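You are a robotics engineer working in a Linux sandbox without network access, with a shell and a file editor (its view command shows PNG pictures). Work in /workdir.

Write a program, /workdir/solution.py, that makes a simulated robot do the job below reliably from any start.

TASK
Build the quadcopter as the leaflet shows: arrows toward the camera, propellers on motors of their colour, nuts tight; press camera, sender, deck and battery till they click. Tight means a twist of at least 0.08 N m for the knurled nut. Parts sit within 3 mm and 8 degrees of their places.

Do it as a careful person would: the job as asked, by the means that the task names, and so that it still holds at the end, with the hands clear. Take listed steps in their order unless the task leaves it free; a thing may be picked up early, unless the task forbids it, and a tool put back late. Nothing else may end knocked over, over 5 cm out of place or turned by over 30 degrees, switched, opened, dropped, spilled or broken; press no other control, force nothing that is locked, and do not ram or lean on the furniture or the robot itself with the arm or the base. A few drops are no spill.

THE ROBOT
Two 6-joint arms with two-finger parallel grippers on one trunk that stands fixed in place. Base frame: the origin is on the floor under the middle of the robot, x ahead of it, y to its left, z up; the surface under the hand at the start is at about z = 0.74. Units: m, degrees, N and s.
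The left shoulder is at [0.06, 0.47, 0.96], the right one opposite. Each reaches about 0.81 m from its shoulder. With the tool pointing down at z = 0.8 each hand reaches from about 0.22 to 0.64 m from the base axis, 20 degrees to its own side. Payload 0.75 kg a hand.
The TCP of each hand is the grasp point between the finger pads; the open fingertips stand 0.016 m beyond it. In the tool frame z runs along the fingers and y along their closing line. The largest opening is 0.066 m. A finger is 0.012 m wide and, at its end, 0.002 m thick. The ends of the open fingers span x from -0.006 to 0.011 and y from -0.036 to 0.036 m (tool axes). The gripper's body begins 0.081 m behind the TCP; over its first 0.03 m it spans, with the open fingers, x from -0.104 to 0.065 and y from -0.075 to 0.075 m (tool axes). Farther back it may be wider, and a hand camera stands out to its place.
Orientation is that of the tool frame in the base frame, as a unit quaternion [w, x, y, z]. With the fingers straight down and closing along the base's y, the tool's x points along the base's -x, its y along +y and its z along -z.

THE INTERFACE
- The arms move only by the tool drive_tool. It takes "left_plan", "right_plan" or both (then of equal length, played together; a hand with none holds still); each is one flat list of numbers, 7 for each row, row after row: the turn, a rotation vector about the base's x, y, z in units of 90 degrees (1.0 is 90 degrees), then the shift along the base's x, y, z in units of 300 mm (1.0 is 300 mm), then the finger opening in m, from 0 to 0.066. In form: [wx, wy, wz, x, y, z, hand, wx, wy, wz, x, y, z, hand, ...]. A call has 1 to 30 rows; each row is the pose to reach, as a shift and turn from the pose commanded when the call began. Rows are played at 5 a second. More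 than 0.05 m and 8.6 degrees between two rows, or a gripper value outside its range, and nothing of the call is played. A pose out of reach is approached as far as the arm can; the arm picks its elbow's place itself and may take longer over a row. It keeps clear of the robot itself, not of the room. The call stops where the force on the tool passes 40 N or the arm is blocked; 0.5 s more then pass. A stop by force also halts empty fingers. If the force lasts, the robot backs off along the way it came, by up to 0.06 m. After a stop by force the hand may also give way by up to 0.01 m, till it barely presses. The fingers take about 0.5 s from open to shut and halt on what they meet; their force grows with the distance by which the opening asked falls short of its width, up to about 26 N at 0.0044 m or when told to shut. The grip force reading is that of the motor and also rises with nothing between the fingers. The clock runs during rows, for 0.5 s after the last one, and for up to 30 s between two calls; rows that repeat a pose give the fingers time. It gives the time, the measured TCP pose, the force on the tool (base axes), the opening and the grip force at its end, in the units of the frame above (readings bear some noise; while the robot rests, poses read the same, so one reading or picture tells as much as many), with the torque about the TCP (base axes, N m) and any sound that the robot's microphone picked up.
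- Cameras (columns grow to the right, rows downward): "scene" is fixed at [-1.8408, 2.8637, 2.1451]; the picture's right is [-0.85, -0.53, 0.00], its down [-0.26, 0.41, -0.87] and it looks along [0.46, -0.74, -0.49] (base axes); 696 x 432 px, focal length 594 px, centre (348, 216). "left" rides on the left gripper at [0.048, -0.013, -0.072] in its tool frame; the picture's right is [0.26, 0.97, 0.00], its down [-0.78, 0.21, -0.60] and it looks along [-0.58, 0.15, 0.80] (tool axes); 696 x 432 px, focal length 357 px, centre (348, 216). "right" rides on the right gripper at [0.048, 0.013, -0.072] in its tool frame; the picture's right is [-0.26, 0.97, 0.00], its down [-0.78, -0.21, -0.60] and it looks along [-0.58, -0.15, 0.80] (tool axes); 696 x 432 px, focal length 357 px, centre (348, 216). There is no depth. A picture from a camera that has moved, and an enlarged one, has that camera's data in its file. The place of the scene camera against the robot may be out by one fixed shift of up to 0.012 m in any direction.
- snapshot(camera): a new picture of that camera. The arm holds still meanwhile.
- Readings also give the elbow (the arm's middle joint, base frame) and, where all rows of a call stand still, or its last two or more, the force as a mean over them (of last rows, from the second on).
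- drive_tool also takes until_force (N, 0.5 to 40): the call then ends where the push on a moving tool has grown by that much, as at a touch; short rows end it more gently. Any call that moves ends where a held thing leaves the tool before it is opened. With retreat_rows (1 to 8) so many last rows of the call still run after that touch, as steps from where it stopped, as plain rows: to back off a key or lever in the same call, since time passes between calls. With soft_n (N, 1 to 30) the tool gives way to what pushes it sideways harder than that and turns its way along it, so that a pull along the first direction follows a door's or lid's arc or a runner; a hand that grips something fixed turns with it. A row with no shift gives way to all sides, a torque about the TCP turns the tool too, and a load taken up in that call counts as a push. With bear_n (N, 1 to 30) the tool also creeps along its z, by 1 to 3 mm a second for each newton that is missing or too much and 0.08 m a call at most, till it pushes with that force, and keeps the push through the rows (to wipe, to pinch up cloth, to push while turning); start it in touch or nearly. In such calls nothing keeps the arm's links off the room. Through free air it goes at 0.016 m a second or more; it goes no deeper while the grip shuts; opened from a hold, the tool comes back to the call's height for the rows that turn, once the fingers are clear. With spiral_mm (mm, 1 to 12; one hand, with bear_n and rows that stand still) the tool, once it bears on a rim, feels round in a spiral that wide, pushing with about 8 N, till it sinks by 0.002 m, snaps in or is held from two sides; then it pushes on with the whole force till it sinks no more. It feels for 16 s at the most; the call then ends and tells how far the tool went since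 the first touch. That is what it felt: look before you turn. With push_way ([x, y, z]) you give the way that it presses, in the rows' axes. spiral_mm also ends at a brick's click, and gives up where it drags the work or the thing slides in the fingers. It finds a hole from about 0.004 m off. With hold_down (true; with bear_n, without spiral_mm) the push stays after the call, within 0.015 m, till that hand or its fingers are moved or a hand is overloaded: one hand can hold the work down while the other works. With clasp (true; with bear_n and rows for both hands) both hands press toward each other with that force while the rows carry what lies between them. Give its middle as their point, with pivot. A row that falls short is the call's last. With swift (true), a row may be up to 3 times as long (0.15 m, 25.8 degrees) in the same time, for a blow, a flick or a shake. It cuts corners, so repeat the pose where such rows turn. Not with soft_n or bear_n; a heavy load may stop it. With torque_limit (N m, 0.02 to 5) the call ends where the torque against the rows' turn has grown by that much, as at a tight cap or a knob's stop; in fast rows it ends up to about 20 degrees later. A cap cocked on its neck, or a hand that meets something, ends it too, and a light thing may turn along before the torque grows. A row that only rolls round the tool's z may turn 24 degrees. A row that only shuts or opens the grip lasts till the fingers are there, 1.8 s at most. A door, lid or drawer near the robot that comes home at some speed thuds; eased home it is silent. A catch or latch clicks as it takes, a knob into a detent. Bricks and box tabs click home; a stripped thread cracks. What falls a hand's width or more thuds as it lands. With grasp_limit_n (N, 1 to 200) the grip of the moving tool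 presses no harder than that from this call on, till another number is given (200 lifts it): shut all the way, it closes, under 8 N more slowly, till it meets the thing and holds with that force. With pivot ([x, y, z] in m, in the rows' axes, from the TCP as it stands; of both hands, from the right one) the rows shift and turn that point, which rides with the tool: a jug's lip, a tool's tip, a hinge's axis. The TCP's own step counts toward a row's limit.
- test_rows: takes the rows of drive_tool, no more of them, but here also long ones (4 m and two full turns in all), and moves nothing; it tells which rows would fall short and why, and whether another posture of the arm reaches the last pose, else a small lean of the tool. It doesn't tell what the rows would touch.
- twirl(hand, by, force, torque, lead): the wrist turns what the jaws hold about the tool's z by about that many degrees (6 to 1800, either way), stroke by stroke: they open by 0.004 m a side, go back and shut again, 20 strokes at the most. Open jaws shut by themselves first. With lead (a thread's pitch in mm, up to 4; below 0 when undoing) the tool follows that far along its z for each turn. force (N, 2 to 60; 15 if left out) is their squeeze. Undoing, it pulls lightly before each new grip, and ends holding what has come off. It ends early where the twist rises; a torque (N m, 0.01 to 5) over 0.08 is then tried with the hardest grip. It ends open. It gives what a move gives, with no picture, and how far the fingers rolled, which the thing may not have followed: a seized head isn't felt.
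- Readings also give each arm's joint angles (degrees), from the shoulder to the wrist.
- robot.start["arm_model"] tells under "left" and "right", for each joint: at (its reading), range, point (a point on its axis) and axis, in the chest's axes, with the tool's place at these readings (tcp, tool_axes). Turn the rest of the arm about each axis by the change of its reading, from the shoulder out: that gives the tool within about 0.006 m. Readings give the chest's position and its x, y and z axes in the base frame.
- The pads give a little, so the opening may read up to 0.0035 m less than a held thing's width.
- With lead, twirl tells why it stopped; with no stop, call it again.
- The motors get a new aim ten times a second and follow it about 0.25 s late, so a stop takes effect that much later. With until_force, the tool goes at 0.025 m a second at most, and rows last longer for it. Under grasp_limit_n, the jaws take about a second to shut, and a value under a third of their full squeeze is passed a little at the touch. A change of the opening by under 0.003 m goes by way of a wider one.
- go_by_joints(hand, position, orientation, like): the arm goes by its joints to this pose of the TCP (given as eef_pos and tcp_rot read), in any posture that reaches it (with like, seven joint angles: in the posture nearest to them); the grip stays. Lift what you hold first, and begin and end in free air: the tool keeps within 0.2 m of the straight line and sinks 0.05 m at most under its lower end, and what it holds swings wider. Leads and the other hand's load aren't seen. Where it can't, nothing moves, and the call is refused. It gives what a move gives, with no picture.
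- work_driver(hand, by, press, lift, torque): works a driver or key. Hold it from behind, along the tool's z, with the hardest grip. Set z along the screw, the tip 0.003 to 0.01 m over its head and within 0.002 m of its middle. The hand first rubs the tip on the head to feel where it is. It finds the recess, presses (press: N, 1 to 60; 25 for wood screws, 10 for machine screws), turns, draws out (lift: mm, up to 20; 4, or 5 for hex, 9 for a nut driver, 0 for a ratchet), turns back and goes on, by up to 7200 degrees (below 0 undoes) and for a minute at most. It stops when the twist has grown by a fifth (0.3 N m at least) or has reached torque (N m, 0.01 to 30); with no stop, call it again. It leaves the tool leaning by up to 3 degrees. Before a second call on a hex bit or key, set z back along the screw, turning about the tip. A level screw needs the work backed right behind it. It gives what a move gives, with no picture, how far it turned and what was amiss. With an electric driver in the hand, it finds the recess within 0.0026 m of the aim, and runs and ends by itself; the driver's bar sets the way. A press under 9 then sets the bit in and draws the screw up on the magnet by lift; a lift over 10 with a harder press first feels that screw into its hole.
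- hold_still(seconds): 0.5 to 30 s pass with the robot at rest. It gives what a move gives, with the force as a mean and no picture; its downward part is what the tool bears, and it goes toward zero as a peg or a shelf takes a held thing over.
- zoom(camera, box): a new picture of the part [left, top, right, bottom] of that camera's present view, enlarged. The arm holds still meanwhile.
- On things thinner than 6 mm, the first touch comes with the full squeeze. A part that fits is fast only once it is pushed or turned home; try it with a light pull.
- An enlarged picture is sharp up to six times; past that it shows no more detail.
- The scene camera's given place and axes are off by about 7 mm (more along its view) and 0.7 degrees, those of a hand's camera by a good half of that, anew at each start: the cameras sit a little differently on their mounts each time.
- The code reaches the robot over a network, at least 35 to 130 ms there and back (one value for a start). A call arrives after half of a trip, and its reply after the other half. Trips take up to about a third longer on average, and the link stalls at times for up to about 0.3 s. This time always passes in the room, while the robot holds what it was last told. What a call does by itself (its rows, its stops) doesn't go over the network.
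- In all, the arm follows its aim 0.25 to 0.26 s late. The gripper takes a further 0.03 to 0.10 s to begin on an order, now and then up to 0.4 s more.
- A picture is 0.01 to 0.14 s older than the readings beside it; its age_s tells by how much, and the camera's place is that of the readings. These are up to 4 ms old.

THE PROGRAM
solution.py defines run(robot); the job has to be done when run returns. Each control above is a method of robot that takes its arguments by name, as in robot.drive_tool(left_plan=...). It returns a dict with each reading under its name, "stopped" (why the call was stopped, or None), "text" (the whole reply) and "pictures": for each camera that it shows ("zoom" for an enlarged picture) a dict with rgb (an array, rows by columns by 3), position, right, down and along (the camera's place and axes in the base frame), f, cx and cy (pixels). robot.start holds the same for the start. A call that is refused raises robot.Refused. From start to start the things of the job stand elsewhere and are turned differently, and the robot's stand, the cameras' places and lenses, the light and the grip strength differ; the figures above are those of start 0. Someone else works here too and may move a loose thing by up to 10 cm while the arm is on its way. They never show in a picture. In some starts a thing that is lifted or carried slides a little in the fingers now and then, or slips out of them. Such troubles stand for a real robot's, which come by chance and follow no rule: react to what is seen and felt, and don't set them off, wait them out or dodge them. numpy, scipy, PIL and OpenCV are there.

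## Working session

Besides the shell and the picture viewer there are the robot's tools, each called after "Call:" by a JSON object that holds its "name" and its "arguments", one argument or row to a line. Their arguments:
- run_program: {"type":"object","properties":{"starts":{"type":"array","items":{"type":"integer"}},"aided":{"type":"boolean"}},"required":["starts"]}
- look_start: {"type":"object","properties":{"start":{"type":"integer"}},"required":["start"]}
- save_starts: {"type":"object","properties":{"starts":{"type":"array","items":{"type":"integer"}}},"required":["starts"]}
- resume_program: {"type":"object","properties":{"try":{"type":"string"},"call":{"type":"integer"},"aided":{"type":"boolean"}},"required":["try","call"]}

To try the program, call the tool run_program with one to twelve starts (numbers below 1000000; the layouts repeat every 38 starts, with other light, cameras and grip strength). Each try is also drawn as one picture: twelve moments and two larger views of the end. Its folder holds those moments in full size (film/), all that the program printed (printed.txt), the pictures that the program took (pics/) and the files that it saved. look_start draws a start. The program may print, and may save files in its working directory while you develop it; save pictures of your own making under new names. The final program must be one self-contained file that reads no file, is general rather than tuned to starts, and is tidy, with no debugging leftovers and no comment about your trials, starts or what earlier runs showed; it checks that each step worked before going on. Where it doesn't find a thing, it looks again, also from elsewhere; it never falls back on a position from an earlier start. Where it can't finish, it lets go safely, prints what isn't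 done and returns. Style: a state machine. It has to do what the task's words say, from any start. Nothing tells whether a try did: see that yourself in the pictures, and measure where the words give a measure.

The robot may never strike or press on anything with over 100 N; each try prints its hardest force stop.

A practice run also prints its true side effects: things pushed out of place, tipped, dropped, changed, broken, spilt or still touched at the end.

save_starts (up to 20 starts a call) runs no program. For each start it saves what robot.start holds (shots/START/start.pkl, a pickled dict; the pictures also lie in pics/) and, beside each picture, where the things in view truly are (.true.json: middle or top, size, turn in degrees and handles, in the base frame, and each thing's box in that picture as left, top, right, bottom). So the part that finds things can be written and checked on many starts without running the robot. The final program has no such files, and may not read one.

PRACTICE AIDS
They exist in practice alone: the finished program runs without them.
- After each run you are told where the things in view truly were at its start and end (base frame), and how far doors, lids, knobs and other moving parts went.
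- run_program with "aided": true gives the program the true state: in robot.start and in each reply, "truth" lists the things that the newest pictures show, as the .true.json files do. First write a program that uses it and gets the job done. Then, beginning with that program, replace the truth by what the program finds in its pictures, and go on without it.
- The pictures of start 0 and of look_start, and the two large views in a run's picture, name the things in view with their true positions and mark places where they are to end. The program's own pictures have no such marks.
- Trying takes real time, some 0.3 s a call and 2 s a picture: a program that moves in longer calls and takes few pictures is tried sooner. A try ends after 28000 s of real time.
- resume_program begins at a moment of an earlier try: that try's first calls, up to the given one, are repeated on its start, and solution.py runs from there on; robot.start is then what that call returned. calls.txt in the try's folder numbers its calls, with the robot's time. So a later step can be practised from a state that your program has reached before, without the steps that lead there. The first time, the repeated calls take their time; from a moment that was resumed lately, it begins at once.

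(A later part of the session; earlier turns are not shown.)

```bash
cd /workdir; ls; ls src dev; wc -l src/*.py
```

```text
cache
dev
old
pics
runs
shots
solution.py
src
start0
dev:
__pycache__
brief.sh
build.py
core.py
dbg.py
dv.py
exp.py
exp_survey.py
kin.py
lay.py
models.py
mont.py
parts.py
rec.py
t_bat.py
t_det.py
t_det_sum.py
t_grip.py
t_map.py
t_miss.py
t_plan.py
t_rank.py
t_show.py
t_why.py

src:
a_geom.py
b_solids.py
c_shapes.py
d_vision.py
e_arm.py
f_find.py
g_calib.py
h_room.py
i_plan.py
j_hand.py
k_job.py
   189 src/a_geom.py
   150 src/b_solids.py
   248 src/c_shapes.py
   254 src/d_vision.py
   141 src/e_arm.py
   175 src/f_find.py
    42 src/g_calib.py
   206 src/h_room.py
   241 src/i_plan.py
    93 src/j_hand.py
   417 src/k_job.py
  2156 total
```

```bash
cd /workdir; cat src/k_job.py
```

```text
# ---------------------------------------------------------------------------- the job

State = enum.Enum('State', 'START SURVEY CALIBRATE CHOOSE SEARCH APPROACH GRASP DRAG CARRY SET_DOWN '
                           'ALIGN INSERT PRESS RELEASE INSPECT SCREW RECOVER CHECK FINISH DONE')

SURVEY_POSES = ((0, 230, -22), (0, 420, -20), (-5, 530, -5), (-20, 540, 0), (-22, 430, -20),
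                (-35, 270, -22), (-55, 380, -20), (-40, 480, -15), (-35, 610, 20), (-48, 580, 10),
                (-62, 500, -10))
MOST_MOVES, MOST_SURVEYS = 14, 3
TIGHT = 0.08


class Job:
    """The state machine. Each state is the method of its name and returns the next state."""

    def __init__(self, robot):
        self.robot, self.room = robot, Room()
        self.hands = [Hand(robot, hand, self.room) for hand in HANDS]
        self.planner = Planner(self.room, self.hands)
        self.calibration = Calibration(dict(zip(HANDS, self.hands)))
        self.steps = leaflet(FRAMES[0])
        self.hand, self.move, self.lost, self.views = self.hands[0], None, None, []
        self.moves = self.surveys = 0

    def run(self):
        state = State.START
        while state is not State.DONE:
            try:
                state = getattr(self, state.name.lower())()
            except (Trouble, self.robot.Refused) as trouble:
                print(f'{state.name}: {trouble}')
                self.moves += 1
                if state is State.FINISH:
                    break
                state = State.RECOVER if self.moves <= MOST_MOVES else State.FINISH
        left = [step.kind.name for step in self.steps if not step.done]
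        print('Not done: ' + ', '.join(left) if left else 'The quadcopter is built.')

    # ---- helpers

    def use(self, hand):
        """Makes one hand the working one, with the other out of its way."""
        self.hand = hand
        for other in self.hands:
            if other is not hand:
                other.park()
        return hand

    def nearest_hand(self, point):
        return min(self.hands, key=lambda hand: (not hand.load, norm(point - SHOULDER[hand.hand])))

    def lose(self, thing):
        self.lost = thing
        if thing in self.room.parts:
            self.room.parts.remove(thing)

    def finished(self, step):
        step.done = True
        self.moves = self.surveys = 0

    def see(self, thing, views, reach, cov=None):
        """Corrects a thing's pose from close views, the newest first; False if it isn't there."""
        kind, T = thing.kind, thing.T
        if thing is self.room.frame and cov is None:
            T, cov = on_table(T), spread(0.4, 2 + reach / 4, 2 + reach, 1.5)
        elif cov is None:
            cov = spread(kind.lean + 0.3, 8, 10, 3)
        turns = (0, -reach / 2.5, reach / 2.5) if reach > 6 else (0,)
        fit = locate(kind.shape, [nudged(T, [0, 0, angle, 0, 0, 0]) for angle in turns], views, cov,
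                     reach, self.room.around(thing))
        if not kind.period:
            fit.T[:3, :3] = swing(T[:3, 2], fit.T[:3, 2]) @ T[:3, :3]
        if fit.quality > kind.quality:
            self.room.put(thing, fit.T)
        return fit.quality > kind.quality

    def must_see(self, thing, views, reach):
        if not (self.see(thing, views, reach) or self.see(thing, views[:1], 2.5 * reach)):
            self.lose(thing)
            raise Trouble(f'the {thing.kind.name} is not where it was')

    def see_load(self, view):
        """Corrects how the load sits in the fingers."""
        hand = self.hand
        if not self.see(hand.load, [view], 3, spread(2, 2, 1, 0.5)):
            self.see(hand.load, [view], 10, spread(8, 8, 5, 3))
        hand.hold = inv(hand.tool) @ hand.load.T

    def misfit(self, reach=4):
        """Looks at the load and the frame. Gives the turn and shift from the load to its seat."""
        view = self.hand.look()
        self.see_load(view)
        self.must_see(self.room.frame, [view], reach)
        return difference(self.room.frame.T @ self.move.step.seat, self.hand.load.T)

    def over_goal(self, height):
        """The tool's pose with its load so high over its goal."""
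        goal = self.room.frame.T @ self.move.step.seat if self.move.step else self.move.goal
        return raised(goal @ inv(self.hand.hold), height)

    def sight_frame(self, view):
        """Looks for the whole frame in a view from afar."""
        fit, kind = find_frame(view, spread(3, 10, 50, 10))
        frame = self.room.frame
        if fit.quality < 0.3 and frame:
            fit = locate(frame.shape, [on_table(frame.T)], [view], spread(2, 3, 10, 5), 15,
                         self.room.around(frame))
        if fit.quality < 0.3:
            return None
        if not frame:
            self.room.frame, self.steps = Thing(kind.shape, fit.T, kind), leaflet(kind)
        return fit

    def calibrate_on(self, view):
        self.views.append(view)
        fit = self.sight_frame(view)
        if fit:
            self.calibration.add(view, fit)
            self.room.frame.T = self.calibration.place()

    def take_stock(self, views):
        """Finds the frame, if it is lost, and missing parts. True if nothing is lost any more."""
        room = self.room
        if self.lost is room.frame:
            fit = max(filter(None, map(self.sight_frame, views)), key=lambda f: f.quality, default=None)
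            if fit:
                room.put(room.frame, on_table(fit.T))
                self.lost = None
        missing = self.lost and self.lost is not room.frame and room.missing(self.lost.kind)
        room.find_parts(views)
        if missing and room.missing(self.lost.kind) < missing:
            self.lost = None
        return not self.lost

    # ---- looking around

    def start(self):
        for hand in self.hands:
            picture = self.robot.start['pictures'][hand.hand]
            hand.mount, hand.gain = find_mount(hand.hand, picture), white_balance([picture['rgb']])
            hand.follow([hand.rest], opening=OPEN)
            hand.jump(hand.rest)
        return State.SURVEY

    def survey(self):
        """Sweeps both hands over the table, each time a little differently."""
        first = not self.room.trays
        self.views, self.surveys = [], self.surveys + 1
        if self.surveys > MOST_SURVEYS:
            return State.FINISH
        aside = (0, 1, -1)[(self.surveys - first) % 3]
        for hand in self.hands:
            self.use(hand)
            for azimuth, radius, pitch in SURVEY_POSES:
                R = rz((azimuth + 7 * aside) * SIDE[hand.hand])
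                T = pose(SHOULDER[hand.hand] + R @ [radius, 0, 30], R @ ry(180 - pitch) @ rz(40 * aside))
                if first:
                    hand.follow([T], free=False)
                    self.calibrate_on(hand.look())
                else:
                    self.views.append(hand.look_from(T))
        if first:
            return State.CALIBRATE if self.room.frame else State.SURVEY
        self.take_stock(self.views)
        if self.lost is self.room.frame:
            return State.SURVEY
        self.lost = None
        return State.CHOOSE

    def calibrate(self):
        """Views the frame from all round to find the joints' offsets, then maps the table."""
        for hand in self.hands[::-1]:
            for T in self.use(hand).viewpoints(self.room.frame.T[:3, 3], 280, 6):
                self.calibrate_on(hand.look_from(T))
        for view in self.views:
            view.move(forward(view.hand, view.q + self.calibration.arms[view.hand].offsets))
        self.room.survey(self.views)
        self.room.find_parts(self.views)
        return State.SURVEY if any(map(self.room.missing, KIT)) else State.CHOOSE

    def search(self):
        """Looks round the place where a thing was lost."""
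        point = np.r_[self.lost.middle[:2], TABLE]
        hand = self.use(self.nearest_hand(point))
        views = [hand.look_from(T) for T in hand.viewpoints(point, 250, 4)]
        return State.CHOOSE if self.take_stock(views) else State.SURVEY

    def choose(self):
        steps = [step for step in self.steps if not step.done]
        self.views, self.moves = [], self.moves + 1
        if not steps:
            return State.CHECK
        if self.moves > MOST_MOVES:
            return State.FINISH
        if self.lost:
            return State.SEARCH
        if any(step.part for step in steps) and not self.hand.load:
            return State.SCREW
        if not self.room.loose(steps[0].kind):
            return State.SURVEY
        self.move = self.planner.plan(steps)
        if not self.move:
            print(f'There is no way to fit the {steps[0].kind.name}.')
            self.lose(self.room.loose(steps[0].kind)[0])
            return State.SEARCH
        self.room.put(self.move.thing, self.move.start)
        if self.use(self.move.hand).load:
            self.hand.hold = inv(self.move.grasp.T)
            return State.CARRY
        return State.APPROACH

    # ---- picking up

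    def approach(self):
        """Goes over the thing and looks whether it is still there."""
        hand, move = self.hand, self.move
        hand.travel(hand.above(move.start @ move.grasp.T, 45), OPEN)
        self.views = [hand.look()]
        self.must_see(move.thing, self.views, 14)
        kind = move.thing.kind
        if kind.twins:
            poses = [move.thing.T @ pose(R=rz(yaw)) for yaw in (0, *kind.twins)]
            move.thing.T = poses[agreement(kind.shape, poses, self.views).argmax()]
        change = difference(move.thing.T, move.start)
        if norm(change) > 12 or not hand.reaches(move.thing.T @ move.grasp.T, 21):
            return State.CHOOSE
        return State.GRASP

    def grasp(self):
        """Goes down round the thing under the camera's eye, and shuts the fingers."""
        hand, thing, grasp = self.hand, self.move.thing, self.move.grasp
        hand.line(raised(thing.T @ grasp.T, 16), 20, opening=grasp.width + 14)
        self.views.insert(0, hand.look())
        self.must_see(thing, self.views, 3)
        if self.move.start_gap < FINGER_ROOM[0][0]:
            hand.settle(raised(thing.T @ grasp.T, 13), opening=grasp.width + self.move.start_gap)
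        hand.settle(thing.T @ grasp.T)
        self.views.insert(0, hand.look())
        self.must_see(thing, self.views[:2], 2)
        if norm(difference(thing.T @ grasp.T, hand.tool)[3:]) > 3.5:
            raise Trouble(f'the fingers did not get round the {thing.kind.name}')
        hold = inv(hand.tool) @ thing.T
        hand.grip(0)
        if self.move.dragged:
            return State.DRAG
        if not -4 < hand.width - grasp.width < 1.5:
            raise Trouble(f'the fingers shut to {hand.width:.1f} mm on the {thing.kind.name}')
        hold[1, 3] = inv(grasp.T)[1, 3]
        hand.load, hand.hold, hand.held_width = thing, hold, grasp.width
        self.room.put(thing, hand.tool @ hold)
        hand.withdraw(22)
        self.see_load(hand.look())
        return State.CARRY

    def drag(self):
        hand, move = self.hand, self.move
        way = (move.goal - move.start)[:3, 3]
        hand.line(shifted(hand.tool, way), 6, free=False)
        self.room.put(move.thing, shifted(move.thing.T, way))
        hand.grip(move.grasp.width + move.goal_gap)
        hand.withdraw()
        self.lose(move.thing)
        return State.SEARCH

    def carry(self):
        hand, step = self.hand, self.move.step
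        hand.travel(hand.above(self.over_goal(0), 14 + (step.kind.entry if step else 8)))
        return State.ALIGN if step else State.SET_DOWN

    def set_down(self):
        hand = self.hand
        self.see_load(hand.look())
        hand.line(self.over_goal(6), 8, free=False)
        hand.line(self.over_goal(0), 3, free=False)
        hand.bear(2, apply(hand.tool, TIP))
        return State.RELEASE

    # ---- fitting

    def align(self):
        """Brings the part just over its pins or its pocket."""
        hand, entry = self.hand, self.move.step.kind.entry
        hand.sounds = ''
        misfit = self.misfit(12)
        if norm(misfit[:5]) > 5 or -misfit[5] > entry + 24:
            hand.line(self.over_goal(entry + 10), 10)
            self.misfit()
        hand.line(self.over_goal(entry + 2), 8)
        return State.INSERT

    def insert(self):
        """Bears lightly and slides by what the camera shows till the part sinks, then goes down."""
        hand, kind = self.hand, self.move.step.kind
        stuck, lowest = 0, np.inf
        while stuck < 8:
            misfit = self.misfit()
            height = -misfit[5]
            stuck, lowest = (0, height) if height < lowest - 1 else (stuck + 1, lowest)
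            if norm(misfit[3:5]) > 4.5 or norm(misfit[:2]) > 9:
                break
            if height < (1.8 if stuck < 2 else 2.6) or 'snap' in hand.sounds:
                return State.PRESS if kind.clicks else State.RELEASE
            if 5 < height < kind.entry - 3.5 and not stuck:
                hand.line(raised(hand.tool, max(0.5 - height, -18)), 5, free=False)
                continue
            wobble = min(0.35 * max(stuck - 1, 0), 1.2) * rz(137 * stuck)[:2, 0]
            slide = np.r_[misfit[2] * (kind.period > 0), misfit[3:5] + wobble]
            hand.bear(3 if height > kind.entry + 0.8 else 4, hand.load.T[:3, 3], slide)
        raise Trouble(f'the {kind.name} does not go in')

    def press(self):
        """Presses ever harder till the part clicks."""
        hand = self.hand
        for force in (5, 9, 14, 20, 26):
            if 'snap' not in hand.sounds:
                hand.bear(force, hand.load.T[:3, 3], rows=2)
        if 'snap' not in hand.sounds:
            print(f'no click from the {hand.load.kind.name}')
        return State.RELEASE

    def release(self):
        hand, move = self.hand, self.move
        hand.bear(1, apply(hand.tool, TIP))
        hand.load = None
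        hand.grip(move.grasp.width + min(move.goal_gap, 8))
        self.room.put(move.thing, self.over_goal(0) @ hand.hold)
        hand.withdraw(35)
        return State.INSPECT

    def inspect(self):
        """Looks whether the thing has stayed where it was put."""
        hand, thing, step = self.hand, self.move.thing, self.move.step
        hand.grip(OPEN)
        views = [hand.look()]
        self.must_see(thing, views, 5)
        if step:
            self.must_see(self.room.frame, views, 5)
            if not self.sits(thing, step.seat, views[0]):
                raise Trouble(f'the {thing.kind.name} does not sit in its place')
            step.part, thing.seat = thing, step.seat
            if step.kind is not NUT:
                self.finished(step)
        return State.CHOOSE

    def sits(self, part, seat, view):
        """Whether a part is seen in its seat. Along the line of sight a picture tells less."""
        misfit = difference(part.T, self.room.frame.T @ seat)
        sight = unit(part.middle - view.eye)
        return (norm(misfit[:3]) < 7 and norm(np.cross(misfit[3:], sight)) < 2
                and abs(misfit[3:] @ sight) < 5)

    # ---- screwing

    def on_nut(self, nut, roll):
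        """The tool's pose upright on a nut, with the nut on the wrist's axis."""
        T = pose(nut.T[:3, 3] + (TIP[2] + 4) * UP, ry(180))
        return T @ pose(R=rz(roll - self.hand.joints_for(T)[5]))

    def screw(self):
        """Turns a nut down stroke by stroke till the twist rises."""
        step = next(step for step in self.steps if step.part and not step.done)
        nut, frame = step.part, self.room.frame
        hand = self.use(self.nearest_hand(nut.middle))
        if not np.isfinite(self.on_nut(nut, 0)).all():
            raise Trouble('the nut is out of reach')
        hand.travel(hand.above(self.on_nut(nut, -160), 20), 34)
        self.must_see(frame, [hand.look()], 10)
        for _ in range(14):
            hand.settle(self.on_nut(nut, -166))
            self.must_see(frame, [hand.look()], 4)
            if norm((self.on_nut(nut, -166) - hand.tool)[:3, 3]) > 1.5:
                hand.settle(self.on_nut(nut, -166))
            hand.grip(0)
            if not 12 < hand.width < 18:
                raise Trouble('the fingers missed the nut')
            if not hand.roll(168, torque_limit=0.06):
                break
            nut.seat = raised(nut.seat, max(-0.73, NUT_TIGHT - nut.seat[2, 3]))
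            hand.grip(30)
            hand.roll(-166)
        else:
            raise Trouble('the nut does not get tight')
        self.tighten(nut)
        hand.grip(30)
        hand.withdraw(35)
        nut.seat = step.seat = raised(step.seat, NUT_TIGHT - NUT_LOOSE)
        self.finished(step)
        return State.CHOOSE

    def tighten(self, nut):
        pass

    # ---- ending

    def recover(self):
        """Gets the working hand back into free air."""
        hand = self.hand
        if hand.dropped:
            self.lose(hand.load)
            hand.load = None
        if not hand.load:
            hand.grip(hand.width + 8)
        if hand.clearances([hand.tool], hand.obstacles())[0] < 12:
            hand.withdraw(15)
        return State.CHOOSE

    def check(self):
        return State.FINISH

    def finish(self):
        for hand in self.hands:
            hand.park()
        return State.DONE


def run(robot):
    Job(robot).run()
```

```bash
cd /workdir; cat src/j_hand.py src/e_arm.py; cat dev/dbg.py
```

```text
# ---------------------------------------------------------------------------- a hand in the room

class Hand(Arm):
    """An arm that finds its way through the room and knows what it holds, and how."""

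    def __init__(self, robot, hand, room):
        super().__init__(robot, hand)
        self.room, self.load, self.hold, self.held_width = room, None, None, 0.0
        self.rest = pose([300, 470 * SIDE[hand], 1020], ry(180))

    @property
    def dropped(self):
        return self.load is not None and (
            'left the tool' in self.stopped or self.width < 0.6 * self.held_width)

    def play(self, aims, openings=None, **options):
        done = super().play(aims, openings, **options)
        if self.load:
            self.room.put(self.load, self.tool @ self.hold)
        if self.dropped:
            raise Trouble(f'the {self.load.kind.name} slipped out of the fingers')
        return done

    def clearances(self, tools, heights, margin=10):
        """How far the gripper and its load stay above everything, at each of some poses."""
        width = round(self.width) if self.load else OPEN
        points = np.concatenate(gripper_points(width, width))[::2]
        if self.load:
            points = np.r_[points, apply(self.hold, self.room.points_of(self.load))]
        return heights.clearance(apply_all(np.array(tools), points), margin)

    def obstacles(self):
        return self.room.heights(self.room.with_riders(self.load) if self.load else ())

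    def within_reach(self, T, inward=0.0):
        """A pose drawn toward the shoulder by so much, or as far as it takes to reach it."""
        toward = unit((SHOULDER[self.hand] - T[:3, 3]) * [1, 1, 0])
        poses = np.array([shifted(T, toward * (inward + more)) for more in range(0, 90, 3)])
        return poses[(self.joints_for(poses)[:, 2] > 22).argmax()]

    def above(self, T, least):
        """The lowest free pose that is at least so high over T."""
        poses = [raised(T, least + more) for more in range(0, 80, 5)]
        free = self.clearances(poses, self.obstacles(), 6) > 7
        return self.within_reach(poses[free.argmax()])

    def travel(self, T, opening=None):
        """Goes to a pose in free air by the lowest way that clears everything."""
        if not self.aim_known:
            self.jump(self.within_reach(raised(self.tool, 15)))
        heights, ends, best = self.obstacles(), (self.tool, T), (-np.inf, [T])
        first, last = np.minimum(self.clearances(ends, heights) - 3, 16)
        low = min(end[2, 3] for end in ends)
        for lift, inward in sorted(itertools.product(range(0, 300, 12), (0, 50, 130)), key=sum):
            turns = [self.within_reach(raised(end, max(0, low + lift - end[2, 3])), inward) for end in ends]
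            q = self.joints_for(np.array([ends[0], *turns, T]))
            if not np.isfinite(q).all():
                continue
            spare = min(self.clearances([forward(self.hand, between + self.offsets) for between in
                                         np.linspace(a, b, 3 + int(norm((b - a) * [2, 2, 2, 1, 1, 0.5]) / 4))],
                                        heights).min() - wanted
                        for a, b, wanted in zip(q, q[1:], (first, 16, last)))
            if spare > best[0]:
                best = spare, [way for way, end in zip(turns, ends) if norm(way - end) > 3] + [T]
            if spare >= 0:
                break
        self.follow(best[1], 15 if self.load is self.room.frame else 40, opening, free=False)

    def withdraw(self, height=45.0):
        self.line(self.above(self.tool, height), 12, free=self.load is not self.room.frame)

    def park(self):
        if norm(self.tool - self.rest) > 25:
            self.travel(self.rest, None if self.load else OPEN)

    def viewpoints(self, point, distance, count):
        """Free poses that show a point from different sides and with different rolls of the wrist."""
        angles = np.array(list(itertools.product(range(-180, 180, 10), range(-35, 41, 5))))
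        sight = self.mount[:3, 3] + distance * unit([-0.54, 0.14 * SIDE[self.hand], 0.83])
        poses = np.array([pose(point, rz(yaw) @ ry(180 - pitch)) for yaw, pitch in angles]) @ pose(-sight)
        good = self.reaches(poses) & (self.clearances(poses, self.obstacles(), 20) > 40)
        good &= poses[:, 0, 3] - 100 * poses[:, 0, 2] > 240
        rolls = self.joints_for(poses)[:, 5]
        for k, roll in enumerate(np.linspace(-125, 125, count) * (1 if self.q[5] < 0 else -1)):
            if good.any():
                misfit = np.abs(rolls - roll) + 1.5 * np.abs(angles[:, 1] - (-30, 10)[k % 2])
                best = np.where(good, misfit, np.inf).argmin()
                good &= np.abs(angles - angles[best]).sum(1) > 20
                yield poses[best]

    def look_from(self, T):
        self.travel(T, None if self.load else OPEN)
        return self.look()
# ---------------------------------------------------------------------------- one arm

COMPLIANCE = np.array([0.12, 0.141, 0.107, 0.7, 0.45, 0.7])


class Trouble(Exception):
    """Something didn't go as planned."""


class Arm:
    """Drives one arm by its joints, against their sag, friction and zero offsets."""

    def __init__(self, robot, hand):
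        self.robot, self.hand = robot, hand
        self.offsets, self.mount, self.gain = np.zeros(6), nominal_mount(hand), np.ones(3)
        self.bias = np.zeros(6)
        self.opening, self.sounds, self.aim_known = OPEN, '', False
        self.read(robot.start)
        self.aim = self.q.copy()

    def read(self, reply):
        hand = self.hand
        q = np.array(reply[hand + '_joint angles'])[[0, 1, 3, 4, 5, 6]] * JOINT_SIGN[hand]
        place = forward(hand, q)[:3, 3]
        J = jacobian(hand, q, place)[3:]
        miss = 1e3 * np.array(reply[hand + '_eef_pos']) - place
        self.q = q + J.T @ np.linalg.solve(J @ J.T + 12 * np.eye(3), miss)
        self.width = 1e3 * reply[hand + '_width']
        self.force = np.array(reply[hand + '_contact_force'])
        self.torque = np.array(reply[hand + '_wrist_torque'])
        self.stopped = reply['stopped'] or ''
        self.sounds += str(reply.get('heard') or '')

    @property
    def tool(self):
        return forward(self.hand, self.q + self.offsets)

    def joints_for(self, T):
        return inverse(self.hand, T) - self.offsets

    def reaches(self, T, bend=24.0):
        """Whether a pose, or each of a stack, is within reach with room to spare."""
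        q = self.joints_for(T)
        return ((q > JOINT_LOW) & (q < JOINT_HIGH)).all(-1) & (q[..., 2] > bend)

    def aim_for(self, q, step):
        """The aim that brings the joints to q by this step."""
        sag, band = slack(self.hand, q)
        return q - sag - self.bias + band * np.clip(step / [0.1, 0.15, 0.4, 0.2, 0.2, 0.4], -1, 1)

    def play(self, aims, openings=None, **options):
        """Plays joint aims as rows; False if the call was stopped."""
        openings = [self.opening] * len(aims) if openings is None else openings
        for first in range(0, len(aims), 30):
            start, rows = forward(self.hand, self.aim), []
            for aim, opening in list(zip(aims, openings))[first:first + 30]:
                step = difference(forward(self.hand, aim), start)
                rows += [*step[:3] / 90, *step[3:] / 300, min(opening, OPEN) / 1e3]
                self.aim, self.opening = aim, opening
            self.read(self.robot.drive_tool(**{self.hand + '_plan': [float(v) for v in rows]},
                                            **options))
            if self.stopped:
                self.aim, self.aim_known = self.aim_for(self.q, np.zeros(6)), False
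                return False
        return True

    def steps(self, a, b, least=1):
        """Aims from a to b, each within one row's reach of the last."""
        for count in itertools.count(least):
            aims = np.linspace(a, b, count + 1)
            poses = [forward(self.hand, aim) for aim in aims]
            gaps = np.array([difference(*pair) for pair in zip(poses, poses[1:])]).reshape(-1, 2, 3)
            if (np.linalg.norm(gaps, axis=2) < [8.2, 47]).all() and np.abs(b - a).max() < 20 * count:
                return list(aims[1:])

    def follow(self, poses, pace=40.0, opening=None, free=True):
        """Goes through tool poses at pace mm a row. A free move also teaches the joints' bias."""
        aims, last = [self.aim], self.q
        for q in self.joints_for(np.array(poses)):
            if not (np.abs(q) < 174).all():
                raise Trouble('a pose is out of reach')
            shift = norm(forward(self.hand, q)[:3, 3] - forward(self.hand, last)[:3, 3])
            aims += self.steps(aims[-1], self.aim_for(q, q - last), 1 + int(shift / pace))
            last = q
        if not self.play(aims[1:], None if opening is None else [opening] * len(aims)):
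            raise Trouble(self.stopped)
        if free:
            self.bias = self.bias + (0.3 if shift < 30 else 0.1) * np.clip(self.q - last, -0.6, 0.6)

    def line(self, T, pace=40.0, **options):
        start = self.tool
        way = difference(T, start)
        count = 1 + int(norm(way[3:]) / 25)
        self.follow([nudged(start, way * (k + 1) / count) for k in range(count)], pace, **options)

    def settle(self, T, pace=8.0, **options):
        """Goes straight to a pose and corrects what is left."""
        for _ in range(3):
            self.line(T, pace, **options)
            if not 0.9 < norm(difference(T, self.tool)[3:]) < 5:
                break

    def roll(self, angle, **options):
        """Turns the last joint alone to an angle; False if the call was stopped."""
        count = 1 + int(abs(angle - self.aim[5]) / 23)
        return self.play(list(np.linspace(self.aim, [*self.aim[:5], angle], count + 1)[1:]), **options)

    def bearing(self, force, point, slide=(0, 0, 0)):
        """The aim that presses a point straight down from here, while the wrist alone turns it
        by slide[0] degrees and shifts it by slide[1:]."""
        J = jacobian(self.hand, self.q + self.offsets, point)
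        wrist = J[2:5, 3:]
        step = np.r_[0, 0, 0, np.linalg.solve(wrist.T @ wrist + 0.03 * np.eye(3), wrist.T @ slide)]
        push = -force * np.degrees(J[5]) / 1e3 * COMPLIANCE
        return self.aim_for(self.q + step, step + [0, np.sign(force), 0, 0, 0, 0]) + push

    def bear(self, force, point, slide=(0, 0, 0), rows=1):
        if not self.play(self.steps(self.aim, self.bearing(force, point, slide), rows)):
            raise Trouble(self.stopped)

    def jump(self, T):
        """Goes to a pose in free air by the robot's own joint move, which also resets the aim."""
        q = self.joints_for(T)
        self.bias = np.zeros(6)
        aim = self.aim_for(q, q - self.q)
        T = forward(self.hand, aim)
        turned = np.roll(Rotation.from_matrix(T[:3, :3]).as_quat(), 1)
        self.read(self.robot.go_by_joints(hand=self.hand, position=(T[:3, 3] / 1e3).tolist(),
                                          orientation=turned.tolist()))
        self.aim, self.aim_known = aim, not self.stopped

    def look(self):
        reply = self.robot.snapshot(camera=self.hand)
        self.sounds += str(reply.get('heard') or '')
        view = View(reply['pictures'][self.hand], self.gain, self.mount, self.tool,
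                    Shape(finger_solids(self.width, 0.8)))
        view.hand, view.q = self.hand, self.q
        return view

    def grip(self, opening):
        self.play([self.aim], [opening])
import sys,time,pickle,traceback
sys.path.insert(0,'/workdir/dev')
from rec import Rec
np.set_printoptions(precision=1,suppress=True,linewidth=170)
def run(robot):
    robot=Rec(robot); real=sys.stdout; sys.stdout=open('out.txt','w',buffering=1); t0=time.time(); fits=open('fits.pkl','wb'); job=Job(robot); cur=[None]; G=globals()
    def wrap(name):
        f=getattr(Job,name)
        def g(s):
            robot.tag=name; m=s.move
            if name=='approach' or name=='carry' and cur[0]=='choose':
                print(f"MOVE {m.thing.kind.name} {m.hand.hand} cost {m.cost:.1f} tilt",*[round(180-tilt_of(T@m.grasp.T)) for T in(m.start,m.goal)],'gaps',m.start_gap,m.goal_gap,'from',m.start[:3,3],'to',m.goal[:3,3],'seat' if m.step else 'drag' if m.dragged else 'spot')
            if name=='choose': pickle.dump(dict(n=robot._n,ground=s.room.ground[::4,::4],bare=s.room.bare[::4,::4],F=s.room.frame.T,trays=[t.T for t in s.room.trays],parts=[(t.kind.name,t.T,t.seat) for t in s.room.parts],done=[x.done for x in s.steps],arms={h.hand:(h.offsets,h.mount,h.gain) for h in s.hands}),open(f'state{robot._n:04d}.pkl','wb'))
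            print(f'#{robot._n} {name} {time.time()-t0:.0f}s'); cur[0]=name
            r=f(s)
            if name in('insert','press','screw'): print('   sounds',s.hand.sounds,'F',s.hand.force,'tq',s.hand.torque.round(2).tolist())
            if name=='calibrate': print('   offsets',*[h.offsets for h in s.hands],np.std(s.calibration.misses,0),len(s.calibration.misses),'missing',[k.name for k in KIT if s.room.missing(k)])
            return r
        setattr(Job,name,g)
    for st in State:
        if st.name!='DONE': wrap(st.name.lower())
    look=Arm.look
    def look2(s):
        v=look(s); v.n=robot._n-1; v.width=s.width; pickle.dump(dict(view=v.n,hand=s.hand,tool=v.tool,q=s.q,mount=s.mount,gain=s.gain,width=s.width,f=v.f,tag=cur[0]),fits); return v
    Arm.look=look2
    loc=G['locate']; names={k.shape:k.name for k in [*KIT,*FRAMES]}
    def locate2(shape,guesses,views,cov,reach,others=(),**kw):
        f=loc(shape,guesses,views,cov,reach,others,**kw); nm=names.get(shape)
        pickle.dump(dict(fit=nm,views=[v.n for v in views],T=f.T,guess=guesses[0],cov=cov,reach=reach,q=f.quality,support=f.support,others=[(names.get(a),T) for a,T in others if a in names],tag=cur[0]),fits); fits.flush()
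        print(f'     {views[0].n} {nm} q{f.quality:.2f} s{f.support:.0f}',difference(f.T,guesses[0])); return f
    G['locate']=locate2
    mf=Job.misfit
    def misfit2(s,*a):
        m=mf(s,*a); print('   MISFIT',s.hand.load.kind.name,m,'F',s.hand.force,s.hand.sounds); pickle.dump(dict(misfit=m,kind=s.hand.load.kind.name,n=robot._n-1,tool=s.hand.tool,hand=s.hand.hand,tag=cur[0],hold=s.hand.hold),fits); return m
    Job.misfit=misfit2
    if 'PATCH' in G: PATCH(job,robot)
    try: job.run()
    except Exception: traceback.print_exc(file=sys.stdout); print('CRASH',file=real)
    print('left',sum(not s.done for s in job.steps),f'{time.time()-t0:.0f}s cpu {time.process_time():.0f}',file=real)
```

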